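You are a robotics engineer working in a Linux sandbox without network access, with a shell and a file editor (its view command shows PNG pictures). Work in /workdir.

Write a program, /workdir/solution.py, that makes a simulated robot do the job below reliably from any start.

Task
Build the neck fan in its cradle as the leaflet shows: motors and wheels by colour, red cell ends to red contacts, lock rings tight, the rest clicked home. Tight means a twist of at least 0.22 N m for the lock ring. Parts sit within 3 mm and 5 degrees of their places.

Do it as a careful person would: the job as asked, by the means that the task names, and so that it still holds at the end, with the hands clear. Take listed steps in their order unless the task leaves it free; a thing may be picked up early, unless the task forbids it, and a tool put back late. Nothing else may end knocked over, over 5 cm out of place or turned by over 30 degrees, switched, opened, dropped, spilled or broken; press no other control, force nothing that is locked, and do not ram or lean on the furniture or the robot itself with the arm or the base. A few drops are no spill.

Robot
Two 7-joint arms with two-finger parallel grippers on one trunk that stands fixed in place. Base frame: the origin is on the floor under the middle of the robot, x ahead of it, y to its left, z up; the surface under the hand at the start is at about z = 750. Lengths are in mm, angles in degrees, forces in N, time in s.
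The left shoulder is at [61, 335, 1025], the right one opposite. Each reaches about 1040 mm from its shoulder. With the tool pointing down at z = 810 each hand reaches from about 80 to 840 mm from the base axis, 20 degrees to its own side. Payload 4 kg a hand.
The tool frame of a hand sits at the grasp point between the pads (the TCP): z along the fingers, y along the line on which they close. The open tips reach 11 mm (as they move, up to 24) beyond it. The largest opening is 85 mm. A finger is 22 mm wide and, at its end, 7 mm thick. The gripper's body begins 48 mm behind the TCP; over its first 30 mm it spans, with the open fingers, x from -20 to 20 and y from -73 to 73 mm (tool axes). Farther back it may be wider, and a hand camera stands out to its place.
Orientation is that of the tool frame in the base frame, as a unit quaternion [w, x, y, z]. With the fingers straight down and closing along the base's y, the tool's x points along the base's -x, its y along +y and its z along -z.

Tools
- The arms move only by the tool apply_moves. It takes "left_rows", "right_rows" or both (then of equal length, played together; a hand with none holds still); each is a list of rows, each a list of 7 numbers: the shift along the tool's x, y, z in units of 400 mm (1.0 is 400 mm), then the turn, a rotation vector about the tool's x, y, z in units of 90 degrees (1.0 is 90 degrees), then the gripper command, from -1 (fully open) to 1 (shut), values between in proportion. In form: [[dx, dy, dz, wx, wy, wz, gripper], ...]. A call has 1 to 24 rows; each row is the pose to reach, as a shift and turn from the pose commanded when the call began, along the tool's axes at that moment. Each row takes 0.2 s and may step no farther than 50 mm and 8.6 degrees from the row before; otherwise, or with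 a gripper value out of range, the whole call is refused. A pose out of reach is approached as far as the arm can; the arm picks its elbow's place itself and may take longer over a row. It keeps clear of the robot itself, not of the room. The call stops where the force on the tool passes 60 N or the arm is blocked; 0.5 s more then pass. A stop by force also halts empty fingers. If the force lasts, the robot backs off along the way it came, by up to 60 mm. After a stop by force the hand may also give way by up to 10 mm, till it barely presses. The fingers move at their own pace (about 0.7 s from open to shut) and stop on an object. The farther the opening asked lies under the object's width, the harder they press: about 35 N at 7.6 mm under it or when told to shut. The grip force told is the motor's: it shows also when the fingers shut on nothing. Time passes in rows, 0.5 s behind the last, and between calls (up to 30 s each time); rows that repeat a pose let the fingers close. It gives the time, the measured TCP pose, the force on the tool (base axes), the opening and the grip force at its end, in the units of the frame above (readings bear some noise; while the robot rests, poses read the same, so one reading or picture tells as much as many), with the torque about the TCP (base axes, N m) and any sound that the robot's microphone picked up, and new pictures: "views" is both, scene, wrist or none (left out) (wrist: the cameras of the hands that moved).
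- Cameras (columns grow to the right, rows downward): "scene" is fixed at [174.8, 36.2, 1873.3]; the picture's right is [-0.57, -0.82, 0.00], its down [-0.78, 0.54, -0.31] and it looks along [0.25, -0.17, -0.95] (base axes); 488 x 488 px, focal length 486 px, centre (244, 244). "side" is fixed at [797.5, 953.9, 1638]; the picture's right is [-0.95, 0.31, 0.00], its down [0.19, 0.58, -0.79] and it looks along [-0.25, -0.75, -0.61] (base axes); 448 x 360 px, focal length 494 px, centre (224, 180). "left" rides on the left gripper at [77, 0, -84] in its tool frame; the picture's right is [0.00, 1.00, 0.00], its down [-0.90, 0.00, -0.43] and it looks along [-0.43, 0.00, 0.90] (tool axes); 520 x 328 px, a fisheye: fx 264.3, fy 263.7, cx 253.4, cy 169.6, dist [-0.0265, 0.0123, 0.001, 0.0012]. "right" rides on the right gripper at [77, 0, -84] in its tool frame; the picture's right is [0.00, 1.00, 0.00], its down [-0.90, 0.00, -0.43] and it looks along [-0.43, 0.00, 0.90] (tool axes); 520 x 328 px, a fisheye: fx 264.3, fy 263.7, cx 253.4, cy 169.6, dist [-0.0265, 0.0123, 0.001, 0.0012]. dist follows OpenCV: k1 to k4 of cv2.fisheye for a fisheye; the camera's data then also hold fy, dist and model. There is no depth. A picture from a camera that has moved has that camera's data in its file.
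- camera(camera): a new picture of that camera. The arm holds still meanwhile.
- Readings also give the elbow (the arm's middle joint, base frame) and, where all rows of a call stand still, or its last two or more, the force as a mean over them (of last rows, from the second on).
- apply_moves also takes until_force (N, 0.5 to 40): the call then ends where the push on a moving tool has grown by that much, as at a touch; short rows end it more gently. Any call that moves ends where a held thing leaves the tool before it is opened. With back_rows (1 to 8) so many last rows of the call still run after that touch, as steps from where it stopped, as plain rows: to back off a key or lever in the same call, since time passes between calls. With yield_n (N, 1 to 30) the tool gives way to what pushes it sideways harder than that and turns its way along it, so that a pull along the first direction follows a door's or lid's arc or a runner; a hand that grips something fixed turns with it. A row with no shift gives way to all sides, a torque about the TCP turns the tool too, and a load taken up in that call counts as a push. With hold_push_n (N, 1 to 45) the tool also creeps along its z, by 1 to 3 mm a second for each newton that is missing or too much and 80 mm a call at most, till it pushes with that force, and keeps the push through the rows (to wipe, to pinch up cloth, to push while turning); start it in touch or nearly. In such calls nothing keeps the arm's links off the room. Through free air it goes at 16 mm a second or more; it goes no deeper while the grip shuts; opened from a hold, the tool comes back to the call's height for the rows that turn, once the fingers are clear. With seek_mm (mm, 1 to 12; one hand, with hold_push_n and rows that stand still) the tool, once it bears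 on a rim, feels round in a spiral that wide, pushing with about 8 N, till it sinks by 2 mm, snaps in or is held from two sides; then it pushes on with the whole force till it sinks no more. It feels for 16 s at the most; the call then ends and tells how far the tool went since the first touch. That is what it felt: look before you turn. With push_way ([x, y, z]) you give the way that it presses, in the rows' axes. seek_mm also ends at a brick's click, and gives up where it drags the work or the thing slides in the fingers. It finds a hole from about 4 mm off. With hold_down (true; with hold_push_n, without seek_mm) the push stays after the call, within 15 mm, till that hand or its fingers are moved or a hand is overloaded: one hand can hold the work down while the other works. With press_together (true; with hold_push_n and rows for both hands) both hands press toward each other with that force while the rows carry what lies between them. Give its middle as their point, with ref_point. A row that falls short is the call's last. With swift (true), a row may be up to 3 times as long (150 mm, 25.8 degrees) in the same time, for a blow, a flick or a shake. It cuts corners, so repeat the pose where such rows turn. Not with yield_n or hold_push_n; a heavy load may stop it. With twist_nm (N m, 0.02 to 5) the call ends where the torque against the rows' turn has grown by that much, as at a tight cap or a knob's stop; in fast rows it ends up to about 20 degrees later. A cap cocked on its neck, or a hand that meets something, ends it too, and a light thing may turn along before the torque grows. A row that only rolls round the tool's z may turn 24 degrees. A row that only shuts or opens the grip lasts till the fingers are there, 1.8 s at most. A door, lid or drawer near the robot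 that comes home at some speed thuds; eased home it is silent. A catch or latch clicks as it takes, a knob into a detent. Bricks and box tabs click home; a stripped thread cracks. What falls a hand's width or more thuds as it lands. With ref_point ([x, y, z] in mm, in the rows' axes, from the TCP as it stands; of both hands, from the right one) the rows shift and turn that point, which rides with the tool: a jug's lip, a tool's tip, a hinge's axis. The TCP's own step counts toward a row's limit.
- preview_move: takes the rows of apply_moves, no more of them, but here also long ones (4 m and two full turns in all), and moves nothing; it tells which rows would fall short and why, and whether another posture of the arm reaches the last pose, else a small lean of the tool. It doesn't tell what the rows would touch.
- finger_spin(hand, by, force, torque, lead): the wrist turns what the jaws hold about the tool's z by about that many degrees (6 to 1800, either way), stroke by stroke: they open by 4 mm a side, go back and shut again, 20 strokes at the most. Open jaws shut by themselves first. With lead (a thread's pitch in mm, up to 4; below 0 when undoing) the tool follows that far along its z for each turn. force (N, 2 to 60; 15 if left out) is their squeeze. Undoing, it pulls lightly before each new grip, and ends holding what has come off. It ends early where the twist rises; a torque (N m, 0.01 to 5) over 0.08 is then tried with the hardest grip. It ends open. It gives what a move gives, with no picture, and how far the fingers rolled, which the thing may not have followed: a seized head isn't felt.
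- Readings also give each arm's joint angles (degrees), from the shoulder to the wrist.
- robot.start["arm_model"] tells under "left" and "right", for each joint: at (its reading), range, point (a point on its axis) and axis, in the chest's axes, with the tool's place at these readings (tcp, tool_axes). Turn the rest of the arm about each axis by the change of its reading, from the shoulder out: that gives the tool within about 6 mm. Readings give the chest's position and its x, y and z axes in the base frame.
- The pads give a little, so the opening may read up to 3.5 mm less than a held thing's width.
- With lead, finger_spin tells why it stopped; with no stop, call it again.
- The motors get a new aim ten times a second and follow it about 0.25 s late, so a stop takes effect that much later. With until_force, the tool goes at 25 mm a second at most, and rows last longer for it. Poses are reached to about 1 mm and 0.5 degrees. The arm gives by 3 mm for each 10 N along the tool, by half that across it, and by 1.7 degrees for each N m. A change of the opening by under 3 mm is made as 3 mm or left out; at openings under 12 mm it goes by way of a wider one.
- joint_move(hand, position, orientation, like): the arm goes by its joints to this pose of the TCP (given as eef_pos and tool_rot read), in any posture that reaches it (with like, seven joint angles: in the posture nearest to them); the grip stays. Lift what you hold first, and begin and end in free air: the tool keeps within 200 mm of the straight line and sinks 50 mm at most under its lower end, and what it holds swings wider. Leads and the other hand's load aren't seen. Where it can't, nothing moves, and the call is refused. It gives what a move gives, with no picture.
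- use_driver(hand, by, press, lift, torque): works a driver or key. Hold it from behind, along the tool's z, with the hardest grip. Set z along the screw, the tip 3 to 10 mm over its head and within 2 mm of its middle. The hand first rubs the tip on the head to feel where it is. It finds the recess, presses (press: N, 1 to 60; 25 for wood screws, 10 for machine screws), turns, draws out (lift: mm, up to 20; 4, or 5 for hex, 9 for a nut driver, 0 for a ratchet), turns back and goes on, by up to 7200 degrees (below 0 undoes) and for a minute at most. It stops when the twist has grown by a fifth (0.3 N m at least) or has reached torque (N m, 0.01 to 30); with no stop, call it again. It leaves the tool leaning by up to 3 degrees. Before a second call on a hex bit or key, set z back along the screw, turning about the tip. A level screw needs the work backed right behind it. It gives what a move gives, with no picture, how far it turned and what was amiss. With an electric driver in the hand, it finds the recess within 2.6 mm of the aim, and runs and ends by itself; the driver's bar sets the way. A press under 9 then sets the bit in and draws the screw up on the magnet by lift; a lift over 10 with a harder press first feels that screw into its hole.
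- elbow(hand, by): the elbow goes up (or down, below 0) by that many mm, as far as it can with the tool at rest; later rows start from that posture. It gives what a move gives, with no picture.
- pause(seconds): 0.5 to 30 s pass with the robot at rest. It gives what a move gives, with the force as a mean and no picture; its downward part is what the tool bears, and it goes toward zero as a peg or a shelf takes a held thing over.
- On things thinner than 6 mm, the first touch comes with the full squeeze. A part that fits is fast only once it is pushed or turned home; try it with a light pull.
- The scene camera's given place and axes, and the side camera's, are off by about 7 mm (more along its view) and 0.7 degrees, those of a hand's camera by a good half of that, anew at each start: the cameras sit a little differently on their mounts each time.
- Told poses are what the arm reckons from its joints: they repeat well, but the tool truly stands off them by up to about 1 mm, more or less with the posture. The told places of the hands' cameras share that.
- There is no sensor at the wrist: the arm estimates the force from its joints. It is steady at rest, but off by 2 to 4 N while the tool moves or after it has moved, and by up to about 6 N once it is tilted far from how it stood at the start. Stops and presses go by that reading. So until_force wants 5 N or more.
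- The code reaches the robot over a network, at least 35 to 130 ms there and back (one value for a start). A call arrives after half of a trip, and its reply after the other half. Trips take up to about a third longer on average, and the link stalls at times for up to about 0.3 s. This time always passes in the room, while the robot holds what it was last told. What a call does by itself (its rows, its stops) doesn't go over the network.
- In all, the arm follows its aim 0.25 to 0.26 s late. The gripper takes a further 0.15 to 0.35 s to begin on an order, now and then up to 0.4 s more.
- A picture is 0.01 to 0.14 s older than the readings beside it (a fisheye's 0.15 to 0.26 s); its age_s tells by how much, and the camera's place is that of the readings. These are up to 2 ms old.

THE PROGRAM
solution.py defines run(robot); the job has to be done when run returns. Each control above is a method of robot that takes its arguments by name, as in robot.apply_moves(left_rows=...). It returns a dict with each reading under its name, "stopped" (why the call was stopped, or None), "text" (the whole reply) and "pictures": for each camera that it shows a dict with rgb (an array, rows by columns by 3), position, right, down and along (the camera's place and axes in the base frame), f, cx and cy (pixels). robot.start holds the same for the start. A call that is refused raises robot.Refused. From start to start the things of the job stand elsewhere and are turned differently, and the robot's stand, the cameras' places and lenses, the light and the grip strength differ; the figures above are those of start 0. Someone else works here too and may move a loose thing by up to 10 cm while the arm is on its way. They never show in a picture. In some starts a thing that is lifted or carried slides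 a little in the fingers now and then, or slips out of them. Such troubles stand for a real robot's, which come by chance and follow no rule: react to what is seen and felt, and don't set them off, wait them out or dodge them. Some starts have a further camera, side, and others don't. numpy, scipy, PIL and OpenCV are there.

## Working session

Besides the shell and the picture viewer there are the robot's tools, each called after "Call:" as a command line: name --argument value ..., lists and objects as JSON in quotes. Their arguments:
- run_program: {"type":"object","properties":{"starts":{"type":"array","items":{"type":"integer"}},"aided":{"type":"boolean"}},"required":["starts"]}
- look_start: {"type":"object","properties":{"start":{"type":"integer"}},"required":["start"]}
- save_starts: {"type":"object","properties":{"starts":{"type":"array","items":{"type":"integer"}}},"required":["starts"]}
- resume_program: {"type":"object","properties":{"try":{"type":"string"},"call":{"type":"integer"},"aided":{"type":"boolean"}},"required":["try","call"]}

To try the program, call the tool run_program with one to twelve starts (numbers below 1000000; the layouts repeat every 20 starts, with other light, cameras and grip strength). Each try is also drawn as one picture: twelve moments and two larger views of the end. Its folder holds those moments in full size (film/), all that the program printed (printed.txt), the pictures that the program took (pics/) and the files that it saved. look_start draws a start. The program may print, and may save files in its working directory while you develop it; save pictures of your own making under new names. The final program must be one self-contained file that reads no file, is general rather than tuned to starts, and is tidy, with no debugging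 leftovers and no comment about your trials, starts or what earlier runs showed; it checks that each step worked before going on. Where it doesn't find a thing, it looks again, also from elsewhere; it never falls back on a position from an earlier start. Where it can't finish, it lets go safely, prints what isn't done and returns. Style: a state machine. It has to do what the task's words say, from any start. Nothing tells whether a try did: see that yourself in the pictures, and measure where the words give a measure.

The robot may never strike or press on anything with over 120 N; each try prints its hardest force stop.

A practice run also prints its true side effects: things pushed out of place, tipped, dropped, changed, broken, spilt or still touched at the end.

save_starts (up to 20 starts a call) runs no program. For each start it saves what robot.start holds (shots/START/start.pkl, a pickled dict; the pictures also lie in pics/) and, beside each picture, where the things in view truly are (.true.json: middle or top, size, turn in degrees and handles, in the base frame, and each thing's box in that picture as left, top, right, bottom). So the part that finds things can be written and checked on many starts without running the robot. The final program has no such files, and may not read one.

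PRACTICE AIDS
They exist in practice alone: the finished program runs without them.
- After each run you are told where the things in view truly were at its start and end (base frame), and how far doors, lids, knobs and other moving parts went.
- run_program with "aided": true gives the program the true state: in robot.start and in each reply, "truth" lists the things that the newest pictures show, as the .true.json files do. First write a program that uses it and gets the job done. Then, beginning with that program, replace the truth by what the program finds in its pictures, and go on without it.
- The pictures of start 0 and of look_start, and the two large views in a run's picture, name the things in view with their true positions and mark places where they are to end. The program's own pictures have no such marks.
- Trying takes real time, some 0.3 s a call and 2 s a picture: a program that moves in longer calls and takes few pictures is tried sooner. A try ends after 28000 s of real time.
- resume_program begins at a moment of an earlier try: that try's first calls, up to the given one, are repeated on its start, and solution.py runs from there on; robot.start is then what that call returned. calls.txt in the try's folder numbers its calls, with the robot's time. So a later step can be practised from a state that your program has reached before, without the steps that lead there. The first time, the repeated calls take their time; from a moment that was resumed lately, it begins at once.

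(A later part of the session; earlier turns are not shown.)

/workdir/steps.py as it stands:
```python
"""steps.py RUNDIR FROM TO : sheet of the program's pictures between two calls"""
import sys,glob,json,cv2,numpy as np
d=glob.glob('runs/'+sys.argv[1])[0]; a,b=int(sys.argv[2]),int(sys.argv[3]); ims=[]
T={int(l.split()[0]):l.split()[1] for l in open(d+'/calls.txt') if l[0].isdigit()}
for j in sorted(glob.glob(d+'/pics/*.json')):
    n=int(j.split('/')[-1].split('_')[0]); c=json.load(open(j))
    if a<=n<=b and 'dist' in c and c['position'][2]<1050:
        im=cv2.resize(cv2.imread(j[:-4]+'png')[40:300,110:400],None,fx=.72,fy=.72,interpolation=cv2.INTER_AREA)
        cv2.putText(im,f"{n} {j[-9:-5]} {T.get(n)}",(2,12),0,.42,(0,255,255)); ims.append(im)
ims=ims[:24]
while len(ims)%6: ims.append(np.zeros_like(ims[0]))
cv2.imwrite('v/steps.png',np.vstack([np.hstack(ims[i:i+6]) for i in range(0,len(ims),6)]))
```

View /workdir/v/s101.png

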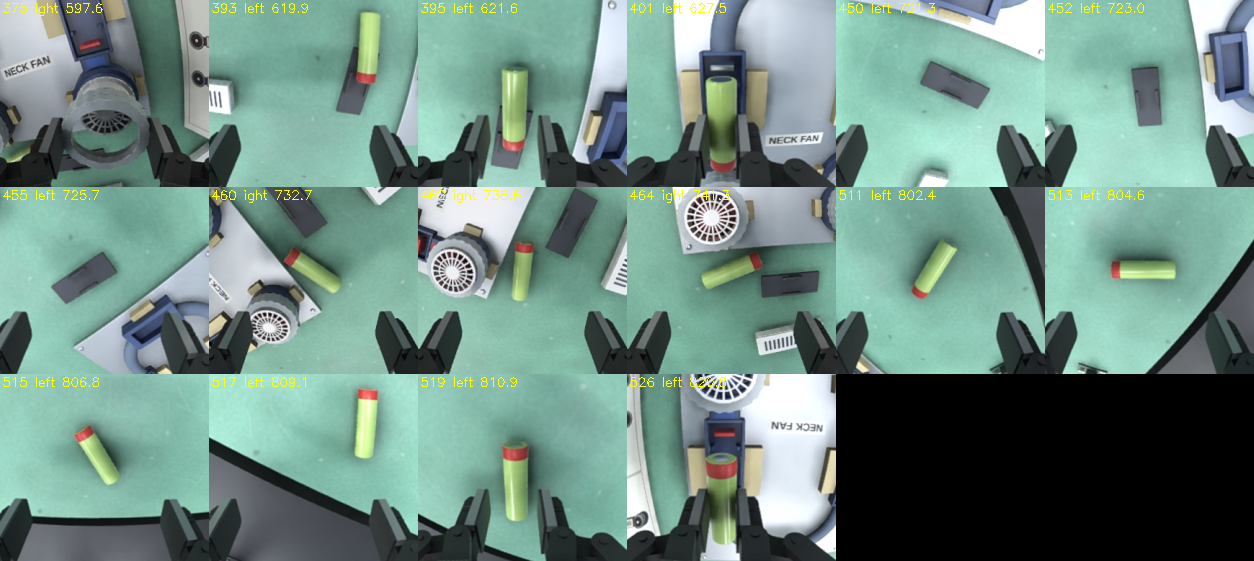

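View /workdir/v/s104.png

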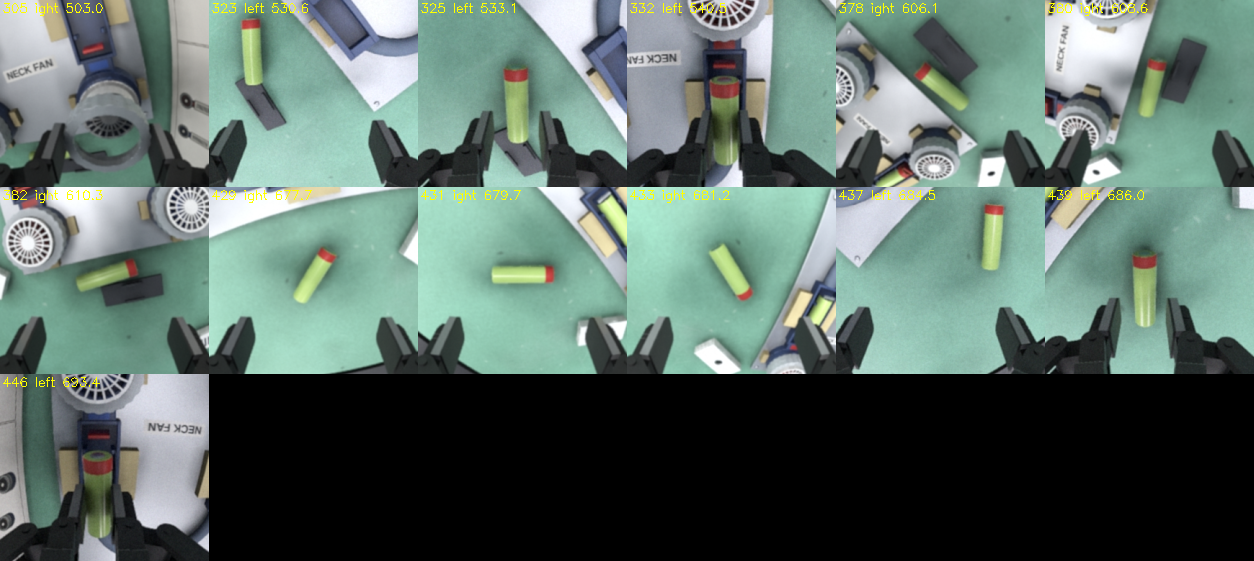

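```bash
cd /workdir; python steps.py '047_start115' 340 480; cp v/steps.png v/a.png; python steps.py '047_start118' 345 490; python -c "
import cv2,numpy as np; cv2.imwrite('v/s2.png',cv2.resize(np.vstack([cv2.imread('v/a.png'),cv2.imread('v/steps.png')]),None,fx=.8,fy=.8,interpolation=cv2.INTER_AREA))"; cat src/a_geometry.py src/d_arm.py
```

```text
"""Builds the neck fan in its cradle, in the order that the leaflet shows.

The hand cameras find the parts and the band by colour, and measure them by fitting
their edges. Touch and the sound of the clicks tell whether a part has gone home.
Lengths are in mm, angles in degrees and forces in N.
"""
import contextlib
import itertools
import math
import re
from dataclasses import dataclass, replace
from enum import Enum, auto

import cv2
import numpy as np
from scipy.spatial.transform import Rotation

TABLE_Z = 750.0
PLATE_Z = TABLE_Z + 8.0
REST_Z = TABLE_Z + 4.0
WORK_AREA = (170.0, 880.0, -700.0, 700.0)
UP = np.array([0.0, 0.0, 1.0])


# ---------------------------------------------------------------- geometry

def turn(x=0.0, y=0.0, z=0.0):
    """The rotation matrix of a rotation vector."""
    return Rotation.from_rotvec([x, y, z], degrees=True).as_matrix()


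def rotation_vector(matrix):
    return Rotation.from_matrix(matrix).as_rotvec(degrees=True)


def wrap(angle, period=360.0):
    return (angle + period / 2) % period - period / 2


def ramp(value, zero, one):
    return np.clip((value - zero) / (one - zero), 0.0, 1.0)


def blend(start, end, share):
    return start + share * (end - start)


def distance(a, b):
    """The distance of two points as seen from above."""
    return math.hypot(a[0] - b[0], a[1] - b[1])


@dataclass(frozen=True, eq=False)
class Pose:
    at: np.ndarray
    axes: np.ndarray

    @staticmethod
    def of(x=0.0, y=0.0, z=0.0, yaw=0.0, pitch=0.0):
        return Pose(np.array([x, y, z], float), turn(z=yaw) @ turn(y=pitch))

    def __matmul__(self, other):
        return Pose(self(other.at), self.axes @ other.axes)

    def __call__(self, points):
        return np.asarray(points, float) @ self.axes.T + self.at

    def shifted(self, shift):
        return Pose(self.at + shift, self.axes)

    @property
    def inverse(self):
        return Pose(-self.axes.T @ self.at, self.axes.T)

    @property
    def yaw(self):
        return math.degrees(math.atan2(-self.axes[0, 1], self.axes[1, 1]))

    @property
    def pitch(self):
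        return -math.degrees(math.asin(np.clip(self.axes[2, 0], -1, 1)))

    @property
    def tilt(self):
        return math.degrees(math.acos(np.clip(self.axes[2, 2], -1, 1)))


def outline(size, spacing=2.5):
    """Points and tangents round a circle (size: radius) or a box (size: half sides)."""
    if np.isscalar(size):
        angles = np.linspace(0, 2 * np.pi, max(6, int(2 * np.pi * size / spacing)), endpoint=False)
        cos, sin = np.cos(angles), np.sin(angles)
        return size * np.column_stack([cos, sin]), np.column_stack([-sin, cos])
    corners = np.array([[-1, -1], [1, -1], [1, 1], [-1, 1]]) * size
    points, tangents = [], []
    for a, b in zip(corners, np.roll(corners, -1, axis=0)):
        length = np.linalg.norm(b - a)
        count = max(1, int(length / spacing))
        points.append(a + np.outer((np.arange(count) + 0.5) / count, b - a))
        tangents.append(np.tile((b - a) / length, (count, 1)))
    return np.vstack(points), np.vstack(tangents)


def at_height(points, z):
    return np.column_stack([points, np.full(len(points), z)])


def within(size, x, y, margin=0.0):
    if np.isscalar(size):
        return np.hypot(x, y) < size + margin
    return (np.abs(x) < size[0] + margin) & (np.abs(y) < size[1] + margin)


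@dataclass(frozen=True)
class Solid:
    """An upright cylinder or box, hollow down to `floor` if it has a `bore`."""
    size: object
    bottom: float
    top: float
    shows: str = "top"
    bore: object = None
    floor: float = -1.0
    x: float = 0.0
    y: float = 0.0

    def moved(self, x, y, z=0.0):
        return replace(self, x=self.x + x, y=self.y + y, bottom=self.bottom + z,
                       top=self.top + z, floor=self.floor + z)

    def contains(self, points, skin=0.25):
        x, y, z = points[..., 0] - self.x, points[..., 1] - self.y, points[..., 2]
        inside = within(self.size, x, y, -skin) & (z > self.bottom + skin) & (z < self.top - skin)
        if self.bore is not None:
            inside &= ~(within(self.bore, x, y, skin) & (z > self.floor - skin))
        return inside

    def height_at(self, points):
        x, y = points[..., 0] - self.x, points[..., 1] - self.y
        hollow = self.bore is not None and within(self.bore, x, y)
        return np.where(within(self.size, x, y), np.where(hollow, self.floor, self.top), -np.inf)

    def walls(self):
        heights = np.linspace(self.bottom, self.top, 2 + int((self.top - self.bottom) / 2.5))
        return np.vstack([at_height(outline(self.size)[0] + (self.x, self.y), z) for z in heights])

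    def edges(self, eye):
        rims = {"top": (self.size, self.top), "foot": (self.size, self.bottom), "bore": (self.bore, self.top)}
        for name in self.shows.split():
            if name == "sides":
                heights = np.arange(self.bottom + 1.25, self.top, 2.5)
                points = np.array([(*corner, z) for corner in self.corners(eye) for z in heights]).reshape(-1, 3)
                yield points + (self.x, self.y, 0), np.tile(UP, (len(points), 1))
            else:
                size, z = rims[name]
                points, tangents = outline(size)
                yield at_height(points + (self.x, self.y), z), at_height(tangents, 0.0)

    def corners(self, eye):
        """Where the upright edges stand; those of a cylinder are where the sight grazes it."""
        if not np.isscalar(self.size):
            return np.array([[-1, -1], [1, -1], [1, 1], [-1, 1]]) * self.size
        x, y = eye[0] - self.x, eye[1] - self.y
        if math.hypot(x, y) <= self.size:
            return []
        angles = math.atan2(y, x) + np.array([-1, 1]) * math.acos(self.size / math.hypot(x, y))
        return self.size * np.column_stack([np.cos(angles), np.sin(angles)])


class Body:
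    """A thing made of solids, which stand in a frame of their own."""

    def __init__(self, *solids, frame=Pose.of()):
        self.solids, self.frame = solids, frame
        self.hull = frame(np.vstack([solid.walls() for solid in solids]))
        self.height = self.hull[:, 2].max()

    def edges(self, eye):
        """Points and tangents of the edges that can be seen from `eye`."""
        eye = self.frame.inverse(eye)
        points, tangents = map(np.vstack, zip(*(edge for solid in self.solids for edge in solid.edges(eye))))
        rays = (eye - points) / np.linalg.norm(eye - points, axis=1, keepdims=True)
        sight = points[:, None] + rays[:, None] * np.arange(0, 45, 0.8)[:, None]
        seen = ~np.any([solid.contains(sight).any(axis=1) for solid in self.solids], axis=0)
        return self.frame(points[seen]), tangents[seen] @ self.frame.axes.T


def finger_reach(opening):
    """How far the fingertips stand beyond the TCP."""
    return math.sqrt(57.5 ** 2 - (opening / 2 - 5.5) ** 2) - 33.0


# ---------------------------------------------------------------- moving

FULL_OPENING = 85.0
WRIST_LENGTH = 309.5
WRIST_RANGE = (258.0, 710.0)    # from the shoulder
STIFFNESS = 2.0                 # N per mm that the hand is sent into what it touches
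TOUCH_FORCE = 7.0
EMPTY_PACE = (42.0, 8.0)        # mm and degrees in a row
LADEN_PACE = (18.0, 6.0)


class Dropped(Exception):
    """The held part has left the fingers."""


class Link:
    """The robot's controls, its newest readings and the count of clicks that it has heard."""

    def __init__(self, robot):
        self.robot, self.readings, self.clicks = robot, robot.start, 0

    def call(self, control, **arguments):
        reply = getattr(self.robot, control)(**arguments)
        if "left_eef_pos" in reply:
            self.readings = reply
        for sounds in re.findall(r"^heard:(.*)$", reply["text"], re.MULTILINE):
            self.clicks += sounds.count("snap") + sounds.count("click") - sounds.count("pop")
        return reply


class Arm:
    def __init__(self, link, side):
        self.link, self.side = link, side
        self.sign = 1 if side == "left" else -1
        self.shoulder = np.array([60.0, 330.0 * self.sign, 1025.0])
        self.mount = CAMERA_IN_HAND
        self.band = None        # the band's pose as this arm reckons it
        self.bias = 0.0         # by how much it reckons its fingertips too high
        self.gap = FULL_OPENING
        self.holding = False
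        self.free_force = np.zeros(3)

    def reading(self, name):
        return np.array(self.link.readings[f"{self.side}_{name}"], float)

    @property
    def pose(self):
        tool_axes = Rotation.from_quat(np.roll(self.reading("tool_rot"), -1)).as_matrix()
        return Pose(self.reading("eef_pos"), tool_axes @ TOOL_IN_HAND)

    @property
    def opening(self):
        return float(self.reading("opening"))

    @property
    def load(self):
        return self.reading("contact_force") - self.free_force

    def bearing(self, point):
        return math.degrees(math.atan2(point[1] - self.shoulder[1], point[0] - self.shoulder[0]))

    def twist(self, pose):
        """The hand's turn against the arm: 180 in mid range, the last joint's limits near 0 and 360."""
        return (pose.yaw - self.bearing(pose.at)) % 360

    def stretch(self, pose):
        return np.linalg.norm(pose(WRIST_LENGTH * UP) - self.shoulder)

    def leaning(self, pose):
        """The pose, leant as little as brings the wrist into the arm's range."""
        wrist = pose(WRIST_LENGTH * UP) - self.shoulder
        out = math.hypot(wrist[0], wrist[1])
        near, far = (math.sqrt(max(limit ** 2 - wrist[2] ** 2, 0)) for limit in WRIST_RANGE)
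        lean = math.degrees(math.asin(np.clip((np.clip(out, near, far) - out) / WRIST_LENGTH, -0.7, 0.7)))
        return Pose(pose.at, turn(*(lean * np.cross(UP, wrist) / out)) @ pose.axes)

    def play(self, poses, **options):
        """One call of rows. They are reckoned from the measured pose, which makes up for its lag. True if stopped."""
        start, grip = self.pose.inverse, 1 - 2 * self.gap / FULL_OPENING
        rows = [[*map(float, TOOL_IN_HAND @ step.at / 400), *map(float, TOOL_IN_HAND @ rotation_vector(step.axes) / 90),
                 grip] for step in (start @ pose for pose in poses)]
        stopped = self.link.call("apply_moves", **{f"{self.side}_rows": rows}, views="none", **options)["stopped"]
        if self.holding and ("left the tool" in (stopped or "") or self.opening < 6):
            self.holding = False
            raise Dropped
        return stopped is not None

    def move(self, target, hold=0, **options):
        """Goes straight to a pose, turning the way that keeps the last joint in range. True if it was stopped."""
        while True:
            start = self.pose
            twist = 180 - self.sign * self.reading("joint angles")[6]
            yaws = np.array([self.bearing(start.at) + twist, self.bearing(target.at) + self.twist(target)])
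            yaws[0] += wrap(start.yaw - yaws[0])
            tilts = [rotation_vector(pose.axes @ turn(z=-pose.yaw)) for pose in (start, target)]
            angle = abs(yaws[1] - yaws[0]) + np.linalg.norm(tilts[1] - tilts[0])
            stride, swing = LADEN_PACE if self.holding else EMPTY_PACE
            count = math.ceil(max(np.linalg.norm(target.at - start.at) / stride, angle / swing, 1))
            poses = [Pose(blend(start.at, target.at, share), turn(*blend(*tilts, share)) @ turn(z=blend(*yaws, share)))
                     for share in np.arange(1, min(count, 20) + 1) / count]
            if self.play(poses + poses[-1:] * hold, **options):
                return True
            if count <= 20:
                return False

    def raise_elbow(self):
        """The elbow creeps sideways over many moves, where it could meet a wall."""
        wrist = self.pose(WRIST_LENGTH * UP)
        aside = turn(z=self.bearing(wrist) + 90)[:, 0]
        if abs((self.reading("elbow") - self.shoulder) @ aside) > 90:
            self.link.call("elbow", hand=self.side, by=250)

    @property
    def is_wound(self):
        """The shoulder can take the same pose with its first and third joints half a turn on, near their limits."""
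        return abs(self.reading("joint angles")[0]) > 105

    def unwind(self):
        first, second, third, *rest = self.reading("joint angles").tolist()
        with contextlib.suppress(self.link.robot.Refused):
            self.link.call("joint_move", hand=self.side, position=self.reading("eef_pos").tolist(),
                           orientation=self.reading("tool_rot").tolist(),
                           like=[wrap(first + 180), -second, wrap(third + 180), *rest])

    def shift(self, shift, **options):
        return self.move(self.pose.shifted(shift), **options)

    def set_gap(self, gap):
        if gap != self.gap:
            self.gap, self.holding = gap, False
            self.play([self.pose])

    def look(self):
        return View(self, self.link.call("camera", camera=self.side)["pictures"][self.side])

    def lower(self, target):
        """Goes down to a pose. True if it bears on something before it is there."""
        for _ in range(5):
            self.free_force = self.reading("contact_force")
            if not self.move(target, until_force=TOUCH_FORCE):
                return False
            height = self.pose.at[2]
            self.shift(-2.0 * UP)
            if height - self.pose.at[2] < 0.7:
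                self.shift(1.5 * UP)
                return True
        return False

    def descend(self, target):
        """Comes down in stages, each of which corrects the drift of the one before."""
        return any(self.lower(target.shifted(above * UP)) for above in (9.0, 4.0, 0.0)
                   if target.at[2] + above < self.pose.at[2] - 1 or not above)

    def press(self, force):
        """Pushes down until a click is heard or the force is reached, giving way sideways."""
        clicks = self.link.clicks
        for _ in range(12):
            if self.load[2] > force or self.link.clicks > clicks:
                break
            self.shift(np.append(np.clip(0.12 * self.load[:2], -0.8, 0.8), -2.5))
        self.ease()

    def ease(self):
        """Takes the push off without lifting."""
        for _ in range(3):
            if self.load[2] < 4:
                break
            self.shift(min(self.load[2] - 2, 20) / (STIFFNESS + 0.3) * UP)

    def seek(self, radius, force):
        """Feels round on a rim until the hand sinks, then pushes."""
        self.play([self.pose] * 3, hold_push_n=force, seek_mm=radius)
        self.ease()

    def stir(self, radius):
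        """Rubs round in a widening spiral with a light push."""
        start = self.pose
        radii = np.append(np.minimum(np.arange(1, 19) * 0.6, radius), (radius / 2, 0))
        angles = np.arange(len(radii)) * np.pi / 4
        self.play([start.shifted((r * np.cos(a), r * np.sin(a), -1.5)) for r, a in zip(radii, angles)])
```

View /workdir/v/s2.png

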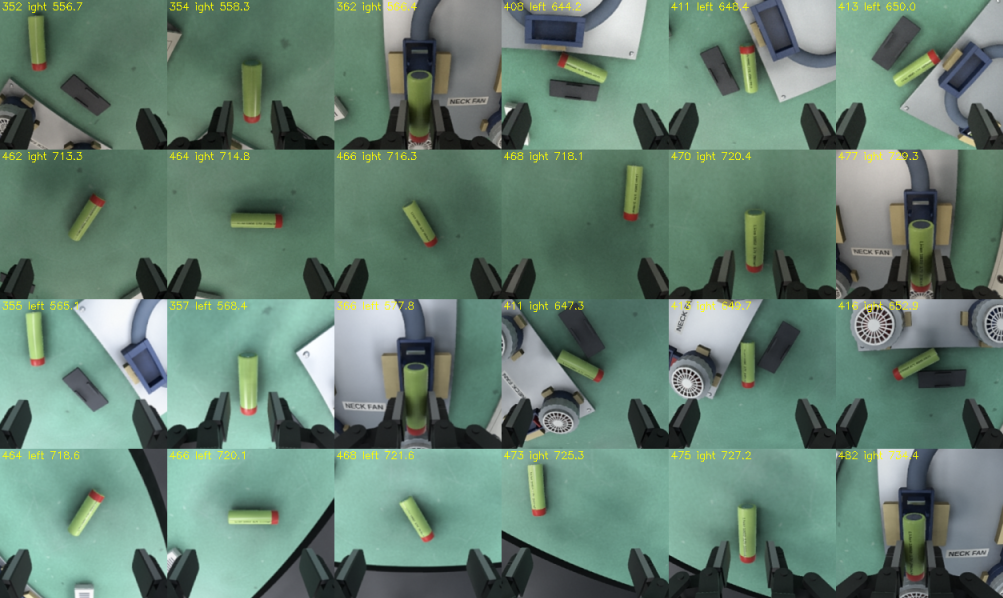

